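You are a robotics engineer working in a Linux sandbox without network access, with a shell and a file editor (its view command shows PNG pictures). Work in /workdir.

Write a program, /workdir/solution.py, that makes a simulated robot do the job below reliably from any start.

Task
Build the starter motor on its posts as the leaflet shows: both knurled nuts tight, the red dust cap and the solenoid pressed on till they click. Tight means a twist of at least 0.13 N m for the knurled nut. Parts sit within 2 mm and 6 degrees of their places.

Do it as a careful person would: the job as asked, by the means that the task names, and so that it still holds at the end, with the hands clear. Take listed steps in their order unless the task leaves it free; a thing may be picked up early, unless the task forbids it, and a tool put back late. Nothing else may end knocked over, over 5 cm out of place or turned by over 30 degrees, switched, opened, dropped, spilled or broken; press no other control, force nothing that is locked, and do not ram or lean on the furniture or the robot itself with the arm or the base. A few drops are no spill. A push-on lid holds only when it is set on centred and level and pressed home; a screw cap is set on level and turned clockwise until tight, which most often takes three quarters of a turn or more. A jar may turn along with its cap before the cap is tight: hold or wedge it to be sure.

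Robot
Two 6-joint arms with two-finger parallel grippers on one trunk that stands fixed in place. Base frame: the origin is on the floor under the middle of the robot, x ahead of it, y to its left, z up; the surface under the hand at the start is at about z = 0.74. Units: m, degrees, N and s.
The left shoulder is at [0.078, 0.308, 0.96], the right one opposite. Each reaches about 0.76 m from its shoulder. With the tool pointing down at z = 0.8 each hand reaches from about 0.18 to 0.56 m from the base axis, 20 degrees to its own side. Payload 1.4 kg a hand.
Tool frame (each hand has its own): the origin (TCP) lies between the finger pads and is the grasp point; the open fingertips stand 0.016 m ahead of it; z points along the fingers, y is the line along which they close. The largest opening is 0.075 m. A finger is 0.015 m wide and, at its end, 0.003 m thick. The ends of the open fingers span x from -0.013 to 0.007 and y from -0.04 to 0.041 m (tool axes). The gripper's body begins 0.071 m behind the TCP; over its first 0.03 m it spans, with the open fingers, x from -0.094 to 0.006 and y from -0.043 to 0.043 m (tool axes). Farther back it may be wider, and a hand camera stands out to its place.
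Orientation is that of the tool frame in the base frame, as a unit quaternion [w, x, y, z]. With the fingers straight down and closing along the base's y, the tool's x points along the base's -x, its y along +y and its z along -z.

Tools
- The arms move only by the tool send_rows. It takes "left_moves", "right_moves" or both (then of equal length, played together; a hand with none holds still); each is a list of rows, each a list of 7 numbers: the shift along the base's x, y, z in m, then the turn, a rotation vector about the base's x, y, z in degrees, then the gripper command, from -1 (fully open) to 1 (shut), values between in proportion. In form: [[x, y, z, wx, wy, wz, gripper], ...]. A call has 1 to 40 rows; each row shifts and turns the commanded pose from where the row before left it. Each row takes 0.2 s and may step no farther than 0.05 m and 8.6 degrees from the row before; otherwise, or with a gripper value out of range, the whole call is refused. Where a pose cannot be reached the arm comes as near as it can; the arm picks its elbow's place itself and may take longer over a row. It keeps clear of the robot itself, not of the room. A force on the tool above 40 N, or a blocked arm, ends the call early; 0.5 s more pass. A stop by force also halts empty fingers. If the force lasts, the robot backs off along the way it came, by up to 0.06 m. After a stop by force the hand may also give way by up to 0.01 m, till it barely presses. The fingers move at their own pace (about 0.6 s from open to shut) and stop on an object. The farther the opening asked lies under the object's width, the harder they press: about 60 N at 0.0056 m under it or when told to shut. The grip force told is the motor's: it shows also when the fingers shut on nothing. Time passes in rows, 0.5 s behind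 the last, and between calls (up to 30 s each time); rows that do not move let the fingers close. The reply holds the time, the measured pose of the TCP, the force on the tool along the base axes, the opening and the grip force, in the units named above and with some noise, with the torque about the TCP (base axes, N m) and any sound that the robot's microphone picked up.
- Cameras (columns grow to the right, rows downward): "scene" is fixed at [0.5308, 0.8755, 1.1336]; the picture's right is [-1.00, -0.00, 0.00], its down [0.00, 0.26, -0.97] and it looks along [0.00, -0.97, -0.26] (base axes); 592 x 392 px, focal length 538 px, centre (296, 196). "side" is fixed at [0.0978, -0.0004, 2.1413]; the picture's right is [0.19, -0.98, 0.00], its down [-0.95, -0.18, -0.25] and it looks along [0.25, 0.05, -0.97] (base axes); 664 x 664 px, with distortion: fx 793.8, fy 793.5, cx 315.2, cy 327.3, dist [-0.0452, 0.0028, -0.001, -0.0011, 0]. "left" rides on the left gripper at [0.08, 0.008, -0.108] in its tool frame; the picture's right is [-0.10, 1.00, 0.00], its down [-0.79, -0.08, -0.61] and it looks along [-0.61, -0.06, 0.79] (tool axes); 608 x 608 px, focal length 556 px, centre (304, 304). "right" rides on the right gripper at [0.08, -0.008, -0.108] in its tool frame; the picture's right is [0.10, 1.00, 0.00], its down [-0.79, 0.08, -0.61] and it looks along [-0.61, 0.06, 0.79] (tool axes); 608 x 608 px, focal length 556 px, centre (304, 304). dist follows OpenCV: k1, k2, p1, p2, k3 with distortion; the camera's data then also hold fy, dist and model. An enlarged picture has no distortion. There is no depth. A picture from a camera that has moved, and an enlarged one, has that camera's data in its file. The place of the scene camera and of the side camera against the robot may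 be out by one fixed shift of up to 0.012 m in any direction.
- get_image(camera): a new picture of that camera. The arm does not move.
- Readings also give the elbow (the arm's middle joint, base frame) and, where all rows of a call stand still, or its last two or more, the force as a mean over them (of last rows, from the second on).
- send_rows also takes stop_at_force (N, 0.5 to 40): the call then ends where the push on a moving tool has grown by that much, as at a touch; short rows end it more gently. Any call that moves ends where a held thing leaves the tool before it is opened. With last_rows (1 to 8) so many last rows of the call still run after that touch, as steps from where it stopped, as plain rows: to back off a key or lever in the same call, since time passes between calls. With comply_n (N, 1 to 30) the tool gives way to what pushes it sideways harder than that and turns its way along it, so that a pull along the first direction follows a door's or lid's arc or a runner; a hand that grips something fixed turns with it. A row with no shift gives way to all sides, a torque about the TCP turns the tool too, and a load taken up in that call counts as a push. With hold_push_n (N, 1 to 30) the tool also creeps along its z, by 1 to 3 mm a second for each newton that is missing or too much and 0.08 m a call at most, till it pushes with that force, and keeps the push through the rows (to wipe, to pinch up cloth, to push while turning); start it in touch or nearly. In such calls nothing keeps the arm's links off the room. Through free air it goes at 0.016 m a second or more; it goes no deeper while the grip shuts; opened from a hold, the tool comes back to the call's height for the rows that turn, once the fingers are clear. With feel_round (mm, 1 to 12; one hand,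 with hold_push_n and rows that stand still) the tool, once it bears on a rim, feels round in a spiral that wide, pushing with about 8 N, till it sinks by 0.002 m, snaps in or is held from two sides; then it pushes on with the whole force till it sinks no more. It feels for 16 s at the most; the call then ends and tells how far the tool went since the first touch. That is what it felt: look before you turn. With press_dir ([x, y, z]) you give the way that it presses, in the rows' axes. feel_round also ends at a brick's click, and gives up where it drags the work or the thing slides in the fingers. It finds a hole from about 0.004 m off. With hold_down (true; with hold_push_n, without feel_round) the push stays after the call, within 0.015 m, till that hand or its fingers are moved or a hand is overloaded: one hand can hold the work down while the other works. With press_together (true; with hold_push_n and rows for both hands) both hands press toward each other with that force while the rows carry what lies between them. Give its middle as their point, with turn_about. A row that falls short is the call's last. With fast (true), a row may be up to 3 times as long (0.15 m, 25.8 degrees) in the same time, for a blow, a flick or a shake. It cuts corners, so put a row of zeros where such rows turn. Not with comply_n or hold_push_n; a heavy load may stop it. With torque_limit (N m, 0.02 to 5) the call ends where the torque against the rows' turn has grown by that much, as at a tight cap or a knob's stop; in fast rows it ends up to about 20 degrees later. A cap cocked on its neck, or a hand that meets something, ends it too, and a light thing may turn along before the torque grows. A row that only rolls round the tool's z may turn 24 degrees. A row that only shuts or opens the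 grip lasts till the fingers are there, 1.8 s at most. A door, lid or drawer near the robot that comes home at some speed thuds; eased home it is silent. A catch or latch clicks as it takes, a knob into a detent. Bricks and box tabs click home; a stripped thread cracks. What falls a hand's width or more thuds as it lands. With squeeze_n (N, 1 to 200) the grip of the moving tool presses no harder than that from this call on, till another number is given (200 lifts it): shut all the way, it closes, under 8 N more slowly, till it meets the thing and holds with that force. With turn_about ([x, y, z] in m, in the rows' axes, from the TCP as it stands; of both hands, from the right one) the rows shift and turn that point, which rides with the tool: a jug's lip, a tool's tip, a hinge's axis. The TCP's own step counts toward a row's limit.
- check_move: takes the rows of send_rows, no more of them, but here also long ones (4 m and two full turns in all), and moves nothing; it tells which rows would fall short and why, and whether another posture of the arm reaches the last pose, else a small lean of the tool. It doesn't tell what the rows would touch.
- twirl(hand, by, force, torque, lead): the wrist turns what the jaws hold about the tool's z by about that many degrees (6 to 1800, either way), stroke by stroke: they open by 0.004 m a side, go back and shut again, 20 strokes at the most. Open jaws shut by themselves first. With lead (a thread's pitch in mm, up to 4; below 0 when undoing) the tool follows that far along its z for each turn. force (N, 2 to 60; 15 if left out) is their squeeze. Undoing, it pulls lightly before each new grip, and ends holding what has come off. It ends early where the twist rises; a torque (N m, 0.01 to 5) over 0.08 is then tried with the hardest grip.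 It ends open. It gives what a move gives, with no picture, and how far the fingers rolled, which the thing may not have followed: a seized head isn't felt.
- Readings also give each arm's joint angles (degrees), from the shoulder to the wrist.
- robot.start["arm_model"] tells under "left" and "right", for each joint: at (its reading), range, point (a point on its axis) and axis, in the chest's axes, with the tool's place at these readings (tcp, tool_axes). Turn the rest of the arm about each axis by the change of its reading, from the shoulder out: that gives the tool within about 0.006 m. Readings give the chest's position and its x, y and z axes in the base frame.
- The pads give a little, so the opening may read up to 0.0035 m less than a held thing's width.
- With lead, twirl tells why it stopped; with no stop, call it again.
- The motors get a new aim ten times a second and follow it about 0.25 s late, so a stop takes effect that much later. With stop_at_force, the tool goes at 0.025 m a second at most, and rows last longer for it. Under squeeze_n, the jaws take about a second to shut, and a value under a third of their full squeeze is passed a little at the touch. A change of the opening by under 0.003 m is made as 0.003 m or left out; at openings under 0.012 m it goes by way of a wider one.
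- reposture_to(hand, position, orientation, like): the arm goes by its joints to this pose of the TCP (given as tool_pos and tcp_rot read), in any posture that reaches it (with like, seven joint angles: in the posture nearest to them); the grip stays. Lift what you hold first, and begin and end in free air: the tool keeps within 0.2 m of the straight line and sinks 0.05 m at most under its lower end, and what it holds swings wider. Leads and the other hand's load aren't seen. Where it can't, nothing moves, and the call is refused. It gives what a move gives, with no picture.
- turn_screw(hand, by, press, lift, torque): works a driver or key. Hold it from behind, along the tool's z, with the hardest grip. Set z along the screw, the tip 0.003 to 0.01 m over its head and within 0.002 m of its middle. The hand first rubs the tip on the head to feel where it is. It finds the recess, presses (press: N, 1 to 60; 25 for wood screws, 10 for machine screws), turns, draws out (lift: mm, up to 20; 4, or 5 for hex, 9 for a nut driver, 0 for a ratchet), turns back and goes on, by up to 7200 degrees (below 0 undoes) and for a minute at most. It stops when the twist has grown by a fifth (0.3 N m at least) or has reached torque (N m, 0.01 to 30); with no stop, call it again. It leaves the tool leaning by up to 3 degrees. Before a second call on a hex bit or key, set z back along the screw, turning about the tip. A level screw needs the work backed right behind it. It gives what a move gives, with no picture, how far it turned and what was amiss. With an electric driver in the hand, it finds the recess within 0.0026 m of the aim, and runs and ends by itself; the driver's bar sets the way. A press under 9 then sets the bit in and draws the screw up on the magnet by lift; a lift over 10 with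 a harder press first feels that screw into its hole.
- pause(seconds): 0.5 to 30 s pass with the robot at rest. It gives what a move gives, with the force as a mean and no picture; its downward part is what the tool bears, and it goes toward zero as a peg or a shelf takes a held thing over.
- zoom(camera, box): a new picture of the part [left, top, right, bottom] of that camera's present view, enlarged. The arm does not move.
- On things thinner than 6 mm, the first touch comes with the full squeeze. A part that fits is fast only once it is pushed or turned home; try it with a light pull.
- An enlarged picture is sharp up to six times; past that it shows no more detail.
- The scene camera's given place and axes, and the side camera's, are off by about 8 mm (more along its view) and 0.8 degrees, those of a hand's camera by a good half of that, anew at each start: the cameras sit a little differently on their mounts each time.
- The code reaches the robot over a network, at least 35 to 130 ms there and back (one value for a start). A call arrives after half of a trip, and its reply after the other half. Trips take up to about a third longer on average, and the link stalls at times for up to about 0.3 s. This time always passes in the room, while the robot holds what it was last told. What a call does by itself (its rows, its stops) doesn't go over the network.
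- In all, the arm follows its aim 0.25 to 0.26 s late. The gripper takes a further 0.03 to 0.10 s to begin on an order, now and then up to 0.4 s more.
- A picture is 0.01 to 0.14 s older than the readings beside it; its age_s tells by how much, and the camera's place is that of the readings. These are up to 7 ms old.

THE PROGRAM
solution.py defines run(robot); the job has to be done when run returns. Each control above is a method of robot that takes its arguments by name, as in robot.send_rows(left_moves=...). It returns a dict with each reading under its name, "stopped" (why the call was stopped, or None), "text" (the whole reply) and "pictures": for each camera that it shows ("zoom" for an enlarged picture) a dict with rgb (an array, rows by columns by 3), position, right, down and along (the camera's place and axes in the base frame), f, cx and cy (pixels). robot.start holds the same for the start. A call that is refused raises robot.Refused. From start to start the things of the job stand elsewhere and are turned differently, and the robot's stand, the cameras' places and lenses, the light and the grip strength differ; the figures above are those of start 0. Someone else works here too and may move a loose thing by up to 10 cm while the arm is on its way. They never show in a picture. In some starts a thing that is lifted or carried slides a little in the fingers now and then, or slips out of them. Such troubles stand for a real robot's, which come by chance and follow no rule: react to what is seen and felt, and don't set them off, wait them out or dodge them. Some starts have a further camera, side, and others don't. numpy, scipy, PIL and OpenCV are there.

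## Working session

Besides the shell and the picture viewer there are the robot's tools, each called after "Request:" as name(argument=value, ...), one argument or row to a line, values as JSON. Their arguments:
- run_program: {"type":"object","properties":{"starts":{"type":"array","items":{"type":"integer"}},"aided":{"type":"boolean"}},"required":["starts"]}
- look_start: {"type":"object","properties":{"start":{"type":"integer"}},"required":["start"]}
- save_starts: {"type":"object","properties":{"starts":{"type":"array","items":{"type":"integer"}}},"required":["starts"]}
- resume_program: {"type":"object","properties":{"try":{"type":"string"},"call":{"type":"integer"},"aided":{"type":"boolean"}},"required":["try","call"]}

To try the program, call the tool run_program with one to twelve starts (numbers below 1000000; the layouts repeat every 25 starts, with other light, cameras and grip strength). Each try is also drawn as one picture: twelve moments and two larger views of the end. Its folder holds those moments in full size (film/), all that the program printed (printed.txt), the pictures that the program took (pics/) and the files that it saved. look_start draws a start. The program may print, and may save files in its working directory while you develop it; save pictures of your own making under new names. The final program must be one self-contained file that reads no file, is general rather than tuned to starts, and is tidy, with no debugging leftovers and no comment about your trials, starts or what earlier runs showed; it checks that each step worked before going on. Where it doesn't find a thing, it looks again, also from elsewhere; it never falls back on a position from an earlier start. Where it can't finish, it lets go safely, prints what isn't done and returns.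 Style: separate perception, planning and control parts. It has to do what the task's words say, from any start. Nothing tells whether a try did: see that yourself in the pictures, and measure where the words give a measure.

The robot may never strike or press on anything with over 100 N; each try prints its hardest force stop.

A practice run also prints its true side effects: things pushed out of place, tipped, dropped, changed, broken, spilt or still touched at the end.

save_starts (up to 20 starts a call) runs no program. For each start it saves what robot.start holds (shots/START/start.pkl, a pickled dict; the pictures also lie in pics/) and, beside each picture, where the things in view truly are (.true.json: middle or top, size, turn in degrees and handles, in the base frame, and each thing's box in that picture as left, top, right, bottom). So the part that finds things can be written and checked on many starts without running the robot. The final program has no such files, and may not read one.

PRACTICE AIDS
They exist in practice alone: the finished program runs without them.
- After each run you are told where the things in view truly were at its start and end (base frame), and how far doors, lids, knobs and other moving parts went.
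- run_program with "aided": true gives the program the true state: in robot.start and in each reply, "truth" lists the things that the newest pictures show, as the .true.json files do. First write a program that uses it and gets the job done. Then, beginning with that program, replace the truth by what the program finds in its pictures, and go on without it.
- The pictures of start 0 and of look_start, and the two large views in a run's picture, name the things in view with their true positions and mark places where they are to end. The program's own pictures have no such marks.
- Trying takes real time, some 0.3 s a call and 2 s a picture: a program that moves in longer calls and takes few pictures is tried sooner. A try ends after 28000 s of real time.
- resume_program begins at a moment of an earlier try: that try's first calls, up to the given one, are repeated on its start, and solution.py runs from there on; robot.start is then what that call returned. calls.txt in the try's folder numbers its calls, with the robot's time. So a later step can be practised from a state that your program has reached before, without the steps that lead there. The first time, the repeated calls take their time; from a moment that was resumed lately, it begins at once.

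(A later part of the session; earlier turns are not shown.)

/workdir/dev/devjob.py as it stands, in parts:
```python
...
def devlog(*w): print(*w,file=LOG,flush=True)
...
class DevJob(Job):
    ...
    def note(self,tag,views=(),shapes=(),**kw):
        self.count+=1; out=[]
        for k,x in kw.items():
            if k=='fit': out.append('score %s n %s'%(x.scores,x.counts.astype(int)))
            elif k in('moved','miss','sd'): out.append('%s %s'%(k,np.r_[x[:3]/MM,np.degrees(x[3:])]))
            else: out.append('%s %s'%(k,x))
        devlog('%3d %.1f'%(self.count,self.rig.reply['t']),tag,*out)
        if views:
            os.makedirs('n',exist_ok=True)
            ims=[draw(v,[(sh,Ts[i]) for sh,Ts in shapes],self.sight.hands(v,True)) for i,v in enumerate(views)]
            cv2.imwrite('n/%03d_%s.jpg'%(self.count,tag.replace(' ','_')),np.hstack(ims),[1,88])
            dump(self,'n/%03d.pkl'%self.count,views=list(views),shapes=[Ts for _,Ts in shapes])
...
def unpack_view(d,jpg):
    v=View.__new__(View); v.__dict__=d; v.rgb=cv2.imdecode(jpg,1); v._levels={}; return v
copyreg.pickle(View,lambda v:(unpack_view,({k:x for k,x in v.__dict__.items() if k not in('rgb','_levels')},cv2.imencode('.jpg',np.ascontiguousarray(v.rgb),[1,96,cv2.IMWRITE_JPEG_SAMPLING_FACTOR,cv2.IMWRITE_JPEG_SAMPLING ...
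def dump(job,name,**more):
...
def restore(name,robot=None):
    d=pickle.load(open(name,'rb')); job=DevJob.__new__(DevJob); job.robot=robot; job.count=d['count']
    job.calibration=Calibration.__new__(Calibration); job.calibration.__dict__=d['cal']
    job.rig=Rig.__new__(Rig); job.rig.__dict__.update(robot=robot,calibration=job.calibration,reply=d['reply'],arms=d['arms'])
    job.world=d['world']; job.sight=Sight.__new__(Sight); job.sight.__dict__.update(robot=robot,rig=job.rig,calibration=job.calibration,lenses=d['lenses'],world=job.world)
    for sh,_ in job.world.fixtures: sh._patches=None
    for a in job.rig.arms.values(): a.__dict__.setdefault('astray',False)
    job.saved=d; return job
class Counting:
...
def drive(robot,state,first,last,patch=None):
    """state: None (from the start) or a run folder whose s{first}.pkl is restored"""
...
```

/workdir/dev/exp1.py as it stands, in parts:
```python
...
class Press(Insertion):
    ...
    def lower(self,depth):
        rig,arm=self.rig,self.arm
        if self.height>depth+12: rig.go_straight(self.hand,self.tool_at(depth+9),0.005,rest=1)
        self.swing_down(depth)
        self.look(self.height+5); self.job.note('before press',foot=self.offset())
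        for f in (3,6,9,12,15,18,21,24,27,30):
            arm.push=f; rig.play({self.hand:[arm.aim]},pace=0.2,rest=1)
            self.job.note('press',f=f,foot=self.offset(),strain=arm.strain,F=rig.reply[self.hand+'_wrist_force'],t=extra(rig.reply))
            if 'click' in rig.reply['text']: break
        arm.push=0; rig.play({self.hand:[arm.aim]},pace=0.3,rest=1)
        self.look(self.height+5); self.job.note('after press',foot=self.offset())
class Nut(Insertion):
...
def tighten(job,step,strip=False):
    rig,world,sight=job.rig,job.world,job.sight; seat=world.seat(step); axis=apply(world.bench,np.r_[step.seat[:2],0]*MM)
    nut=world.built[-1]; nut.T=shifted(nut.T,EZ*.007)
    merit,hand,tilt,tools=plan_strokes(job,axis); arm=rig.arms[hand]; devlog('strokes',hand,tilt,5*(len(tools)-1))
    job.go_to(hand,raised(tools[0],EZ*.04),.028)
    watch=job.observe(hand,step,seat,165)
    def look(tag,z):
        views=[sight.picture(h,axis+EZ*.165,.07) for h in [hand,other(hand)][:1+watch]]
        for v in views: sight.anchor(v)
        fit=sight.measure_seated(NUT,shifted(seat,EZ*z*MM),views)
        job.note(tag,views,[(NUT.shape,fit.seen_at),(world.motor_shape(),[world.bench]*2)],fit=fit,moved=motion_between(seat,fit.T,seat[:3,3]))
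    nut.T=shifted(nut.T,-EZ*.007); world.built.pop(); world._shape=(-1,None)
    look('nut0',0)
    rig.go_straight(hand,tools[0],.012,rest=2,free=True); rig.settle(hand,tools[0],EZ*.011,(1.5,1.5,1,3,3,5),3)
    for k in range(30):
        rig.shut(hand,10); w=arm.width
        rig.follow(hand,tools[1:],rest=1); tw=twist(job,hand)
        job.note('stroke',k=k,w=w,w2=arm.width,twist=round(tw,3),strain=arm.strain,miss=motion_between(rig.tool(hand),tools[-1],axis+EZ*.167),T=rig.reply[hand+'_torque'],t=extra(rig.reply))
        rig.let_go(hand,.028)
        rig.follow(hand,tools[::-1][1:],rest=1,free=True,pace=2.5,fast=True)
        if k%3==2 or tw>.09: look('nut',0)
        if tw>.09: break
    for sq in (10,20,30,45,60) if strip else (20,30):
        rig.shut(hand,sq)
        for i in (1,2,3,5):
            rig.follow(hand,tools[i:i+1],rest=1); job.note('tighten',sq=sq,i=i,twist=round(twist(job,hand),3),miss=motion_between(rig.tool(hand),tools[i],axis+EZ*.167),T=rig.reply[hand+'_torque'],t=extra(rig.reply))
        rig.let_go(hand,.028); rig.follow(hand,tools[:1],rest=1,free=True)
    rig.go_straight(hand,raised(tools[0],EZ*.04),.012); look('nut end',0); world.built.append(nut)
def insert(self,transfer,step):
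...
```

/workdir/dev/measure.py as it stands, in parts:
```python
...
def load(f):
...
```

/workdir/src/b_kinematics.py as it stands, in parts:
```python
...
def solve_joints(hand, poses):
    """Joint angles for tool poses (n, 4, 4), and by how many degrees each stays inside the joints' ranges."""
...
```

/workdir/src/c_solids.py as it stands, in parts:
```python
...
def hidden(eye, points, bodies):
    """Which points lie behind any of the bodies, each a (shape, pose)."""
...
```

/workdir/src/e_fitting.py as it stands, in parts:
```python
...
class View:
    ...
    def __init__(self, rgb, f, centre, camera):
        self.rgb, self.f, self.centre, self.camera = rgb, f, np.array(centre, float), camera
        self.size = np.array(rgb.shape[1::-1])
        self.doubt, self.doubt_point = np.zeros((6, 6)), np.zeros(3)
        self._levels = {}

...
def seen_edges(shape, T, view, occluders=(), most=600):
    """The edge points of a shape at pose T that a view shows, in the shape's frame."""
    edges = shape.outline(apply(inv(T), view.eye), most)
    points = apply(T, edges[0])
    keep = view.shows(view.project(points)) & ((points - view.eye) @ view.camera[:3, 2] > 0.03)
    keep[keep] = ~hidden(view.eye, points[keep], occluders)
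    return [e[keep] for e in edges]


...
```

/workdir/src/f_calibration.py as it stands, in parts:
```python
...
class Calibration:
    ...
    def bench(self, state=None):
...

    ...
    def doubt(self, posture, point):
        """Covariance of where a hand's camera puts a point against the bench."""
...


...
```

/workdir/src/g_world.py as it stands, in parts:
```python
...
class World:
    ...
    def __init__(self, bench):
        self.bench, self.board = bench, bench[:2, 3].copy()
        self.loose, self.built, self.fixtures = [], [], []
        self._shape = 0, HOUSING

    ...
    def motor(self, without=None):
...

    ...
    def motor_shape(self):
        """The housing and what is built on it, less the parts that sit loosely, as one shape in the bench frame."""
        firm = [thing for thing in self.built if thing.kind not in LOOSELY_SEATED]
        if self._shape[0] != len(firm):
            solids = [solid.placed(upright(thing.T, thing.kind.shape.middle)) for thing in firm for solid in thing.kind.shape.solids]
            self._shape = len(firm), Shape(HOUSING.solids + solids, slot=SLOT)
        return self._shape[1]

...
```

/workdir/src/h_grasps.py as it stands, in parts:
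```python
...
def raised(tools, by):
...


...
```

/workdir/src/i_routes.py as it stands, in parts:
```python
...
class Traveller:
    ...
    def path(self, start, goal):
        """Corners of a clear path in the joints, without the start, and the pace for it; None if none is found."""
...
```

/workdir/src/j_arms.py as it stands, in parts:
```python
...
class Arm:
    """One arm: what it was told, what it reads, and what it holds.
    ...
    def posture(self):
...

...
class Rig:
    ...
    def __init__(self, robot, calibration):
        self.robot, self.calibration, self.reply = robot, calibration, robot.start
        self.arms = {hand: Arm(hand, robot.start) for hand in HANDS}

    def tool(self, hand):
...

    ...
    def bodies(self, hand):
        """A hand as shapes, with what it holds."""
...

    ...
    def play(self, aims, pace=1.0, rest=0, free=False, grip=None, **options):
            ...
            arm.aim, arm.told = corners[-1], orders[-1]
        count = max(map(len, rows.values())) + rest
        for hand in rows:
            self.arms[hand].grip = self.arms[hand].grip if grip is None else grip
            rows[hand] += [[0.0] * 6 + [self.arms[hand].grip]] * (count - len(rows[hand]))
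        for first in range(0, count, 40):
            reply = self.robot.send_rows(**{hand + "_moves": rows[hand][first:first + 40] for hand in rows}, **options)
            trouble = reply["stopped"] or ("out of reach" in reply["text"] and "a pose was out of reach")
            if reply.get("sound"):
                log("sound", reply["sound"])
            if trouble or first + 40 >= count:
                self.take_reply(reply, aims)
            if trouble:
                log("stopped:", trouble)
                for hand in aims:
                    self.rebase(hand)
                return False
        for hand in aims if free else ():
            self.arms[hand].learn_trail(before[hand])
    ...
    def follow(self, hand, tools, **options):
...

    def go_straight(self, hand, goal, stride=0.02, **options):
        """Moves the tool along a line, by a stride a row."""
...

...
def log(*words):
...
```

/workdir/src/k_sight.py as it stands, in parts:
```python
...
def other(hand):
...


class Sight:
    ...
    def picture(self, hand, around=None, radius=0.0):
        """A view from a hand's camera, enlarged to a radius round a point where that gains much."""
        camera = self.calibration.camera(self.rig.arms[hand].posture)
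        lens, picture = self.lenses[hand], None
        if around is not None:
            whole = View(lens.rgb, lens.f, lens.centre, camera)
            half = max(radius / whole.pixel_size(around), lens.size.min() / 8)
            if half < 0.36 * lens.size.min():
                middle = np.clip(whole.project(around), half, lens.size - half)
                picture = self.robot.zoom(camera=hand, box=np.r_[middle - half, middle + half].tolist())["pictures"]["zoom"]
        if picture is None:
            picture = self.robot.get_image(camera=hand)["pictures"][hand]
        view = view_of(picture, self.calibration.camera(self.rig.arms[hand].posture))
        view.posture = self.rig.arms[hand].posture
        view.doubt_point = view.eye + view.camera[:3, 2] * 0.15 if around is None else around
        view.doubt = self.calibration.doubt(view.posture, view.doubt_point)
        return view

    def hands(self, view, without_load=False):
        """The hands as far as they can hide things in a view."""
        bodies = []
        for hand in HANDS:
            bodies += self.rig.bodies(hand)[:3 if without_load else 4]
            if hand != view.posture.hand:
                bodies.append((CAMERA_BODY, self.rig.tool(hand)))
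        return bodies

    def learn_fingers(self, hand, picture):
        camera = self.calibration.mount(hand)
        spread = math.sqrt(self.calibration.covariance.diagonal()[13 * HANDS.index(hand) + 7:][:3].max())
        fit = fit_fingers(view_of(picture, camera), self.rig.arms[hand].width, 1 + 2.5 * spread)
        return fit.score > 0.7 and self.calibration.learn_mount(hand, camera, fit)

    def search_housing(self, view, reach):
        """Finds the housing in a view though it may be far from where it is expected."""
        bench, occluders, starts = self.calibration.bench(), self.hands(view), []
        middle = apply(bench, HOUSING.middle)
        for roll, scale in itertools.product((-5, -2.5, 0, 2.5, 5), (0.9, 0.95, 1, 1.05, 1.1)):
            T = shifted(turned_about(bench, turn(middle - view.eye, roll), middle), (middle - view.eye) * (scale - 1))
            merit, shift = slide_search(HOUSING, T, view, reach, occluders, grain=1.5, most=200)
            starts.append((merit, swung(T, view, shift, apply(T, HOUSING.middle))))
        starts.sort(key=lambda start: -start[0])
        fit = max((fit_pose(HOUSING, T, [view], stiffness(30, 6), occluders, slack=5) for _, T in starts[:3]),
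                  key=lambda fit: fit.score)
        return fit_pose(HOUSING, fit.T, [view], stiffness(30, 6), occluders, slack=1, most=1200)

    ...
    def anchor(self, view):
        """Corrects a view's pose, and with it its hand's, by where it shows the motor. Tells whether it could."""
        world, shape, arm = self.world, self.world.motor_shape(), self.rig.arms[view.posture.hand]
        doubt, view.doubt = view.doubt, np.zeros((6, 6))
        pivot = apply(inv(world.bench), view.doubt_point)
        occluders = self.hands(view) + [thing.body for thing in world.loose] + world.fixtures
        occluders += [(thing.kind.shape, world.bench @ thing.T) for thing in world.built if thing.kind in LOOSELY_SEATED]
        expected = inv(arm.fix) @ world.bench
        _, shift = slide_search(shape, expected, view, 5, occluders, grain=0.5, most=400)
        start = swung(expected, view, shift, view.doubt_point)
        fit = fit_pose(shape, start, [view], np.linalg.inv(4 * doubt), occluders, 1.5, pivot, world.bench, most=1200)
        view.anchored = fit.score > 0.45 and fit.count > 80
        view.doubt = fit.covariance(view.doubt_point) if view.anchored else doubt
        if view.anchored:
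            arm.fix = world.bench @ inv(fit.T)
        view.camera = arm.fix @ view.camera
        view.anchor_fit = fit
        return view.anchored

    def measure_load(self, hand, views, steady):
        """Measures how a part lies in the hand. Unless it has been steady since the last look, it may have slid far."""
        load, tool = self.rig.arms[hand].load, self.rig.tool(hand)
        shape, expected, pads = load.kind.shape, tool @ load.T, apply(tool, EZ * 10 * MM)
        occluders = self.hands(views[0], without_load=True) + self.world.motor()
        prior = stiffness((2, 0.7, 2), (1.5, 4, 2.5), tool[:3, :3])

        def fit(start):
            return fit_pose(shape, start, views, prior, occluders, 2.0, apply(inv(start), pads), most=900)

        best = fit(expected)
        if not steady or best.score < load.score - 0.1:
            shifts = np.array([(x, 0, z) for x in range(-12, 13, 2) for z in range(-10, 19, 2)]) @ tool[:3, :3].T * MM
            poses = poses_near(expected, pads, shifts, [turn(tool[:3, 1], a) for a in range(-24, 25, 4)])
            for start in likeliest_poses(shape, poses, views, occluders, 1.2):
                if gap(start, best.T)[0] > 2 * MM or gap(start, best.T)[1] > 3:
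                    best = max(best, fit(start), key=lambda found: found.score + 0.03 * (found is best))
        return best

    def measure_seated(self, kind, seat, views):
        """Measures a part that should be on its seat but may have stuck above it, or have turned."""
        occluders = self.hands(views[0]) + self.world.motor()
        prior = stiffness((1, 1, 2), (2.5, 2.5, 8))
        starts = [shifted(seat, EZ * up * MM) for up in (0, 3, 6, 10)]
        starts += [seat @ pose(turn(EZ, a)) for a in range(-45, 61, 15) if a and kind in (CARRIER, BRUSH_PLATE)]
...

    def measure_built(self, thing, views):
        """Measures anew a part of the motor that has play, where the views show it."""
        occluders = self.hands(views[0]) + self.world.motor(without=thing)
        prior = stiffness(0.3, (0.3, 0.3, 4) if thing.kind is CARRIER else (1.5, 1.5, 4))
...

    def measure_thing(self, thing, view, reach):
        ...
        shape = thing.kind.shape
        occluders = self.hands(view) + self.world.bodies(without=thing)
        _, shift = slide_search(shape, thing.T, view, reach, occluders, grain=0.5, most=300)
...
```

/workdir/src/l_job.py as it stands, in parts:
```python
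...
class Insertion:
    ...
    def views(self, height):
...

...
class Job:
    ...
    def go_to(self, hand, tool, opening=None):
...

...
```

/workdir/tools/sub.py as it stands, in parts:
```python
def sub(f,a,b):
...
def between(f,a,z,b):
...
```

```bash
cd /workdir && for s in 37 62; do awk '/STEP 3 /,0' runs/034_start$s/notes.txt | cut -c1-260; done
```

```text
STEP 3 call 121 real 265 in calls 243
== planet carrier right cost 2.9 tilt 60 lift 0.021 direct t 205.4
 55 221.2 locate score [0.52] n [358] moved [-2.94 -1.25 -0.78  0.79 -1.27  1.3 ]
 56 224.9 at grip miss [ 0.93  0.52  0.84  0.28 -0.2  -0.25]
 57 226.5 shut width 0.0367 miss [-0.39  0.15 -0.6   0.03  0.16 -0.08]
 58 228.3 lifted miss [ 1.25  0.8   4.77  0.28 -0.64  0.05] grams 94
 59 229.5 out grams 107
 60 232.5 above grams 55
 61 237.8 load score [0.67 0.  ] n [325   0] anchors [0.79 0.76] moved [-0.77  2.8   0.87  0.52  0.67 -0.85] sd [0.21 0.64 0.17 0.42 0.24 1.08]
 62 237.8 miss miss [-0.58 -0.42 -7.76 -0.33 -0.9   0.9 ] foot [ 1.4   0.91 67.96]
 63 240.5 settled done True foot [ 1.08  0.84 59.82]
 64 240.5 load score [0.68 0.  ] n [294   0] anchors [0.77 0.76] moved [-0.04 -0.52 -0.11  0.05  0.11 -0.64] sd [0.27 1.18 0.19 0.43 0.27 0.97]
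 65 240.5 miss miss [ 0.38  0.04  0.99 -0.22 -0.63  0.36] foot [ 0.43  0.45 59.21]
 66 242.0 swing foot [-1.16  0.31 53.84] strain [ 0.01 -0.05 -0.08  0.31  0.31  0.09]
 67 243.9 down foot [-1.44  0.33 25.18] strain [-0.14  0.11  0.28 -0.63  0.01 -0.31]
 68 247.8 after score [0. 0.] n [0 0] moved [0. 0. 0. 0. 0. 0.]
STEP 4 call 147 real 323 in calls 293
== planet gear left cost 4.7 tilt -25 lift 0.01 direct t 247.8
 69 258.6 locate score [0.65] n [113] moved [-2.67  0.45  0.04  0.71  0.71  0.03]
 70 262.3 touch before 2.6981863557479224 error 2.6091304013327044 strain [-0.03  0.62  0.45 -0.99  0.21 -0.07]
 71 271.4 at grip miss [-0.47  0.24 -1.12  0.21  0.1  -0.15]
 72 274.0 shut width 0.0 miss [-0.38  0.46 -2.38  0.22 -0.07 -0.2 ]
Traceback (most recent call last):
  File "/workdir/dev/devjob.py", line 82, in drive
    if i<last: job.build(STEPS[i])
               ~~~~~~~~~^^^^^^^^^^
  File "/workdir/src/l_job.py", line 397, in build
    self.pick(transfer)
    ~~~~~~~~~^^^^^^^^^^
  File "/workdir/src/l_job.py", line 320, in pick
    raise Stuck("the grip missed")
l_job.Stuck: the grip missed

STEP 3 call 118 real 253 in calls 227
== planet carrier right cost 2.9 tilt 60 lift 0.021 direct t 203.1
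 57 219.0 locate score [0.51] n [353] moved [-3.13 -1.04 -0.64  0.38 -1.96  2.02]
 58 223.6 at grip miss [ 0.11  0.24  0.59  0.09 -0.11  0.46]
 59 225.2 shut width 0.0366 miss [ 0.04 -0.06  0.15  0.04 -0.1   0.49]
 60 226.9 lifted miss [ 0.59  0.14  0.4  -0.05  0.15 -0.04] grams 38
 61 227.9 out grams 64
 62 231.0 above grams 68
 63 236.1 load score [0.68 0.  ] n [302   0] anchors [0.75 0.75] moved [ 0.11  1.39  0.64  0.32 -0.19  0.03] sd [0.24 1.08 0.22 0.41 0.27 0.97]
 64 236.1 miss miss [-1.59  1.73 -7.62  0.    0.12  0.21] foot [ 2.39 -1.26 67.82]
 65 238.9 settled done True foot [ 0.21  0.32 59.51]
 66 238.9 load score [0.69 0.  ] n [284   0] anchors [0.73 0.75] moved [-0.16 -0.8  -0.26 -1.18  0.23 -0.03] sd [0.25 1.23 0.19 0.44 0.27 1.06]
 67 238.9 miss miss [ 0.8   1.14  1.79  1.33 -0.75 -0.45] foot [ 0.01 -0.63 58.41]
 68 240.3 swing foot [ 0.33  0.77 56.9 ] strain [-0.27  0.28 -0.12  0.51 -0.01  0.02]
 69 241.3 swing foot [-0.82 -0.37 51.28] strain [-0.22 -0.19 -0.09  0.52 -0.02  0.02]
 70 243.3 down foot [-0.72  5.32 37.52] strain [ 0.21  1.02  0.59 -0.48  1.87 -0.58]
 71 248.1 wiggle foot [-1.47 -2.03 29.78] strain [-0.17 -0.76  0.26 -0.5  -0.81 -0.02]
 72 249.0 swing foot [-1.54 -1.74 25.89] strain [-0.2   0.08 -0.04  0.38 -0.78  0.06]
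 73 252.4 after score [0. 0.] n [0 0] moved [0. 0. 0. 0. 0. 0.]
STEP 4 call 148 real 335 in calls 301
== planet gear left cost 4.3 tilt -25 lift 0.01 direct t 252.4
 74 262.9 locate score [0.65] n [112] moved [-4.04  0.23 -0.02  0.22  0.08  0.06]
 75 266.5 touch before 3.62590351726666 error 3.603386354180893 strain [ 0.38  0.78  0.45 -1.72  0.09  0.29]
 76 273.9 at grip miss [-0.1  -0.03 -0.03 -0.28 -0.08 -0.49]
 77 276.3 shut width 0.0 miss [ 0.14  0.47 -2.11 -0.07 -0.17 -0.4 ]
Traceback (most recent call last):
  File "/workdir/dev/devjob.py", line 82, in drive
    if i<last: job.build(STEPS[i])
               ~~~~~~~~~^^^^^^^^^^
  File "/workdir/src/l_job.py", line 397, in build
    self.pick(transfer)
    ~~~~~~~~~^^^^^^^^^^
  File "/workdir/src/l_job.py", line 320, in pick
    raise Stuck("the grip missed")
l_job.Stuck: the grip missed
```

```bash
cd /workdir && ls runs/034_start37/n | tail -12; python tools/montage.py /tmp/m.png 2 0.8 runs/034_start37/n/068_after.jpg runs/034_start37/n/069_locate.jpg runs/034_start62/n/073_after.jpg runs/034_start62/n/074_locate.jpg; tail -8 runs/034_start87/calls.txt | cut -c1-600; python - <<'E'
import pickle,sys
sys.path[:0]=['src','dev']
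import os; os.chdir('/tmp'); sys.path[:0]=['/workdir/src','/workdir/dev']
from devjob import *
L=pickle.load(open('/workdir/runs/034_start87/log.pkl','rb'))
e=L[-1]; print(e['kw']); print(e['reply']['text'])
E
```

```text
054.pkl
054_after.jpg
055.pkl
055_locate.jpg
061.pkl
061_load.jpg
064.pkl
064_load.jpg
068.pkl
068_after.jpg
069.pkl
069_locate.jpg
562 820.3 s send_rows
563 821.3 s send_rows
564 822.5 s send_rows
565 822.6 s get_image
566 822.8 s zoom
567 824.1 s send_rows
568 827.4 s send_rows
569 830.5 s send_rows
{'left_moves': [[0.0012932075881851302, -0.003513977218403498, 0.011265199797609649, -2.3473376083307578, 4.523722906600666, 5.294430728016272, 0.2533333333333333], [6.557683408070503e-05, -0.00263862828762651, 0.012194539086680778, -2.1908363846058756, 4.215509417949483, 5.49764794070094, 0.2533333333333333], [-0.0010917595568764038, -0.0016904668624815877, 0.01292566198378875, -2.0252360285677233, 3.899243103070914, 5.682302233778298, 0.2533333333333333], [-0.002186676636074525, -0.0006696894154635813, 0.013456911400460347, -1.8516860508791546, 3.5756601940829085, 5.847377823362345, 0.2533333333333333], [-0.003226941081228618, 0.00042176741254541794, 0.013790841345847626, -1.6713891565778236, 3.2455562173372927, 5.991962859570544, 0.2533333333333333], [-0.0042197426453498, 0.0015800333920407555, 0.01393386634612015, -1.4855934454877098, 2.9097826749753226, 6.115255385659986, 0.2533333333333333], [0.005678192695170281, -0.0038021317876496333, -0.01082071480423541, 0.330669613500292, 4.891815400539736, 6.258371678800666, 0.2533333333333333], [0.004366489505588711, -0.0023882462372149665, -0.012054438891270447, 0.7999033693299892, 4.379623488004566, 6.426625781201312, 0.2533333333333333], [0.0029176005264865967, -0.0008237653123302283, -0.013169502699809765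, 1.2768100523260093, 3.859554773091886, 6.522789290620001, 0.2533333333333333], [0.0013348279957094977, 0.0008792008794390391, -0.014123341920046273, 1.754546665757224, 3.3361627092745834, 6.54613366414991, 0.2533333333333333], [-0.00037085493855454343, 0.0027027593836040503, -0.014874454774257972, 2.2262952967259513, 2.81408722549627, 6.496897029652197, 0.2533333333333333], [-0.0021811356479923827, 0.00462353063452714, -0.01538465295968483, 2.685360483766831, 2.2979902322288748, 6.376281321034661, 0.2533333333333333], [0.0, 0.0, 0.0, 0.0, 0.0, 0.0, 0.2533333333333333], [0.0, 0.0, 0.0, 0.0, 0.0, 0.0, 0.2533333333333333]]}
t: 830.5
left_tool_pos: [0.4645, 0.0451, 0.9879]
left_tcp_rot: [0.179, -0.38, 0.907, 0.022]
left_wrist_force: [-1.7, 1.9, 0.0]
left_torque: [-0.07, -0.01, -0.03]
left_width: 0.0288
left_grasp_force: 0.1
left_joint angles: [33.6, 46.0, 0.0, 37.3, 87.0, 108.4, 77.5]
left_elbow: [0.2351, 0.1839, 1.143]
left hand out of reach, approached as far as the arm can: row 12 (row 12: joint 4 at its end (1 is at the shoulder); short by 0.015 m and 8.0 degrees)
right_tool_pos: [0.3013, -0.4219, 1.0427]
right_tcp_rot: [0.09, 0.095, 0.991, -0.003]
right_wrist_force: [-1.6, 1.1, -0.8]
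right_torque: [-0.02, 0.0, 0.04]
right_width: 0.075
right_grasp_force: 0.0
right_joint angles: [-26.4, 1.5, 0.0, 87.7, 81.0, 86.7, -15.2]
right_elbow: [0.0841, -0.3121, 1.2241]
left joints allow a turn about the tool's z of: [0.0, -30.0]
chest position: [-0.0002, -0.0001, 0.9599]
chest axes: [[1.0, 0.0, 0.0], [0.0, 1.0, 0.0], [0.0, 0.0, 1.0]]
```

View /tmp/m.png

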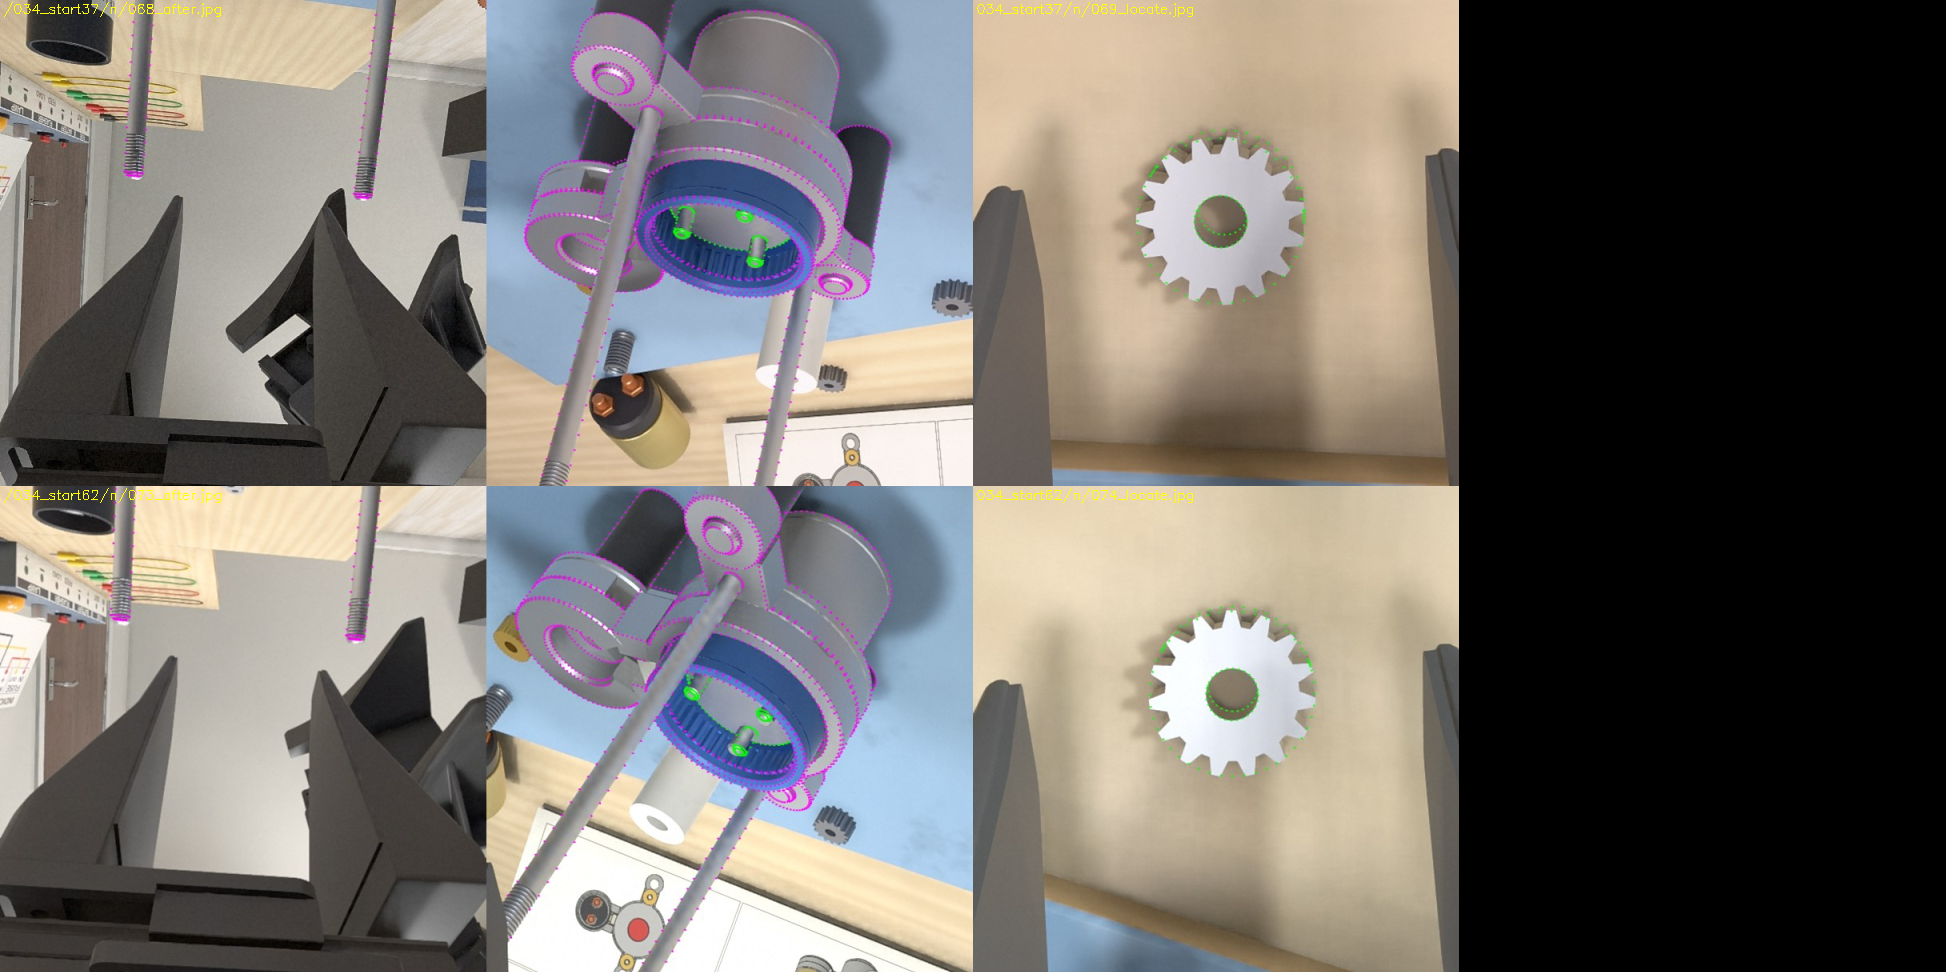

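```bash
cd /workdir && cat tools/sub.py tools/last.sh; python - <<'E'
import pickle,sys,os
os.chdir('/tmp'); sys.path[:0]=['/workdir/src','/workdir/dev']
from devjob import *
L=pickle.load(open('/workdir/runs/034_start87/log.pkl','rb'))
for e in L:
    t=e['reply'].get('text','')
    if 'heard' in t: print(e['n'],[l for l in t.split('\n') if 'heard' in l],[k for k in e['reply'] if not k.startswith(('left','right'))], e['reply'].get('heard'))
E
```

```text
def sub(f,a,b):
    f='/workdir/'+f if '/' in f else '/workdir/src/'+[x for x in __import__('os').listdir('/workdir/src') if x.startswith(f+'_')][0]
    s=open(f).read(); assert s.count(a)==1,(f,s.count(a),a); open(f,'w').write(s.replace(a,b))
def between(f,a,z,b):
    f='/workdir/'+f if '/' in f else '/workdir/src/'+[x for x in __import__('os').listdir('/workdir/src') if x.startswith(f+'_')][0]
    s=open(f).read(); assert s.count(a)==1,(f,s.count(a),a); i=s.index(a); j=s.index(z,i+1) if z else len(s); open(f,'w').write(s[:i]+b+s[j:])
#!/bin/bash
d=$(ls -d /workdir/runs/* | sort | tail -${2:-1} | head -1); echo $d; sed -n '/^STEP/,$p' $d/notes.txt | sed 's/  */ /g; s/\[ /[/g; s/np.float64//g' | cut -c1-${1:-190}
515 ['heard: snap'] ['stopped', 'text', 't', 'chest position', 'chest axes', 'heard'] snap
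```

```bash
cd /workdir && python - <<'E'
import sys; sys.path.insert(0,'tools')
from sub import *
sub('e','''        self.doubt, self.doubt_point = np.zeros((6, 6)), np.zeros(3)
''','''        self.doubt, self.doubt_point, self.hands = np.zeros((6, 6)), np.zeros(3), []
''')
sub('e','~hidden(view.eye, points[keep], occluders)','~hidden(view.eye, points[keep], [*occluders, *view.hands])')
sub('k','''        view.doubt = self.calibration.doubt(view.posture, view.doubt_point)
        return view
''','''        view.doubt = self.calibration.doubt(view.posture, view.doubt_point)
        view.hands = self.hands(hand)
        return view
''')
between('k','    def hands(self, view, without_load=False):','    def learn_fingers','''    def hands(self, hand):
        """The hands as far as they can hide things from the camera of one of them."""
        return [body for side in HANDS for body in self.rig.bodies(side)[:3]] + [(CAMERA_BODY, self.rig.tool(other(hand)))]

    def loads(self):
        return [body for hand in HANDS for body in self.rig.bodies(hand)[3:]]

''')
sub('k','bench, occluders, starts = self.calibration.bench(), self.hands(view), []','bench, occluders, starts = self.calibration.bench(), [], []')
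sub('k','occluders = self.hands(view) + [thing.body','occluders = self.loads() + [thing.body')
sub('k','occluders = self.hands(views[0], without_load=True) + self.world.motor()','occluders = self.world.motor()')
sub('k','occluders = self.hands(views[0]) + self.world.motor()','occluders = self.loads() + self.world.motor()')
sub('k','occluders = self.hands(views[0]) + self.world.motor(without=thing)','occluders = self.loads() + self.world.motor(without=thing)')
sub('k','occluders = self.hands(view) + self.world.bodies(without=thing)','occluders = self.loads() + self.world.bodies(without=thing)')
sub('k','''        view.camera = arm.fix @ view.camera
''','''        view.camera, view.hands = arm.fix @ view.camera, self.hands(view.posture.hand)
''')
sub('j','''            if reply.get("sound"):
                log("sound", reply["sound"])
''','''            self.heard += reply.get("heard") or ""
''')
sub('j','''        self.arms = {hand: Arm(hand, robot.start) for hand in HANDS}
''','''        self.arms, self.heard = {hand: Arm(hand, robot.start) for hand in HANDS}, ""
''')
sub('g','''        if self._shape[0] != len(firm):''','''        key = [thing.T.tobytes() for thing in firm]
        if self._shape[0] != key:''')
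sub('g','self._shape = len(firm), Shape','self._shape = key, Shape')
sub('g','self._shape = 0, HOUSING','self._shape = [], HOUSING')
sub('dev/devjob.py','self.sight.hands(v,True))','[])')
sub('dev/devjob.py',"arms=d['arms'])","arms=d['arms'],heard='')")
sub('dev/devjob.py',"if k not in('rgb','_levels')}","if k not in('rgb','_levels','hands')}")
sub('dev/devjob.py',"v._levels={}; return v","v._levels={}; v.hands=[]; return v")
sub('dev/devjob.py',"    job.saved=d; return job","""    for v in d.get('views',()): v.hands=job.sight.hands(v.posture.hand)
    job.saved=d; return job""")
sub('dev/exp1.py',"if 'click' in rig.reply['text']: break","if 'snap' in rig.reply['text']: break")
sub('dev/exp1.py',"""    job.go_to(hand,raised(tools[0],EZ*.04),.028)
""","""    mid=int(np.argmax(np.minimum(solve_joints(hand,raised(tools,EZ*.035))[1],20)-.1*np.arange(len(tools)))); devlog('mid',mid)
    job.go_to(hand,raised(tools[mid],EZ*.035),.028)
""")
sub('dev/exp1.py',"rig.go_straight(hand,tools[0],.012,rest=2,free=True); rig.settle","rig.go_straight(hand,tools[mid],.012,rest=2,free=True); rig.follow(hand,tools[:mid+1][::-1],rest=1,free=True); rig.settle")
sub('dev/exp1.py',"rig.go_straight(hand,raised(tools[0],EZ*.04),.012);","rig.follow(hand,tools[:mid+1]); rig.go_straight(hand,raised(tools[mid],EZ*.035),.012);")
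sub('dev/exp1.py',"; world._shape=(-1,None)","")
sub('dev/exp1.py',"if k%3==2 or tw>.09: look('nut',0)","if k%2==1 or tw>.12: look('nut',0)")
sub('dev/exp1.py',"if tw>.09: break","if tw>.12 and k>3: break")
E
cat > solution.py <<'E'
import sys
sys.path.insert(0,'/workdir/dev')
from exp1 import *
def run(robot):
    drive(robot,'034_start87',13,18)
E
python -c "
import os; os.chdir('/tmp')
import sys; sys.path.insert(0,'/workdir'); import solution
from exp1 import *
j=restore('/workdir/runs/034_start87/s13.pkl'); print(j.saved['call'], len(j.world.built), [t.kind.name for t in j.world.loose]); j.world.motor_shape()"
```

```text
529 13 ['solenoid plunger', 'return spring', 'knurled nut', 'knurled nut', 'solenoid']
```

Request:
resume_program(
  try="034_start87",
  call=529,
  aided=true,
)

```text
start 87: the program ran to its end; ended at 1703 s after 496 calls; force stops 2, the hardest at 48 N; side effects: none; picture: runs/035_start87/film.png
truly, at the start (base frame, m): pinion drive middle [0.624, 0.023, 0.761], turned -26.0 degrees; shift fork middle [0.6, 0.102, 0.76], turned 170.0 degrees; ring gear middle [0.332, 0.312, 0.762], turned 48.0 degrees; planet carrier middle [0.458, -0.085, 0.785], turned -14.0 degrees; planet gear middle [0.65, -0.07, 0.744], turned -172.0 degrees; planet gear middle [0.577, 0.041, 0.756], turned 63.0 degrees; planet gear middle [0.276, -0.086, 0.744], turned 23.0 degrees; gear cover plate middle [0.637, 0.171, 0.746], turned -16.0 degrees; starter armature middle [0.29, 0.138, 0.791], turned 11.0 degrees; field frame middle [0.552, 0.268, 0.792], turned -90.0 degrees; brush plate middle [0.395, 0.151, 0.759], turned -155.0 degrees; end bracket middle [0.438, 0.314, 0.764], turned -174.0 degrees; solenoid plunger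 middle [0.304, -0.274, 0.762], turned -178.0 degrees; return spring middle [0.563, -0.14, 0.763], turned -96.0 degrees; knurled nut middle [0.508, -0.102, 0.758], turned -40.0 degrees; knurled nut middle [0.276, -0.179, 0.746], turned 28.0 degrees
truly, at the end (base frame, m): pinion drive middle [0.404, 0.076, 0.785], turned -61.0 degrees; shift fork middle [0.404, 0.048, 0.807], turned -90.0 degrees; ring gear middle [0.405, 0.075, 0.817], turned -52.0 degrees; planet carrier middle [0.404, 0.076, 0.79], turned 26.0 degrees; planet gear middle [0.396, 0.064, 0.819], turned 87.0 degrees; planet gear middle [0.398, 0.087, 0.819], turned 31.0 degrees; planet gear middle [0.418, 0.075, 0.819], turned 106.0 degrees; gear cover plate middle [0.404, 0.075, 0.83], turned -107.0 degrees; starter armature middle [0.404, 0.075, 0.866], turned 31.0 degrees; field frame middle [0.404, 0.075, 0.856], turned -120.0 degrees; brush plate middle [0.404, 0.075, 0.899], turned 91.0 degrees; end bracket middle [0.404, 0.075, 0.91], turned 90.0 degrees; solenoid plunger middle [0.405, 0.018, 0.829], turned 121.0 degrees; return spring middle [0.429, 0.029, 0.758], turned 15.0 degrees; knurled nut middle [0.366, 0.076, 0.923], turned -140.0 degrees; knurled nut middle [0.442, 0.076, 0.921], turned 172.0 degrees
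```

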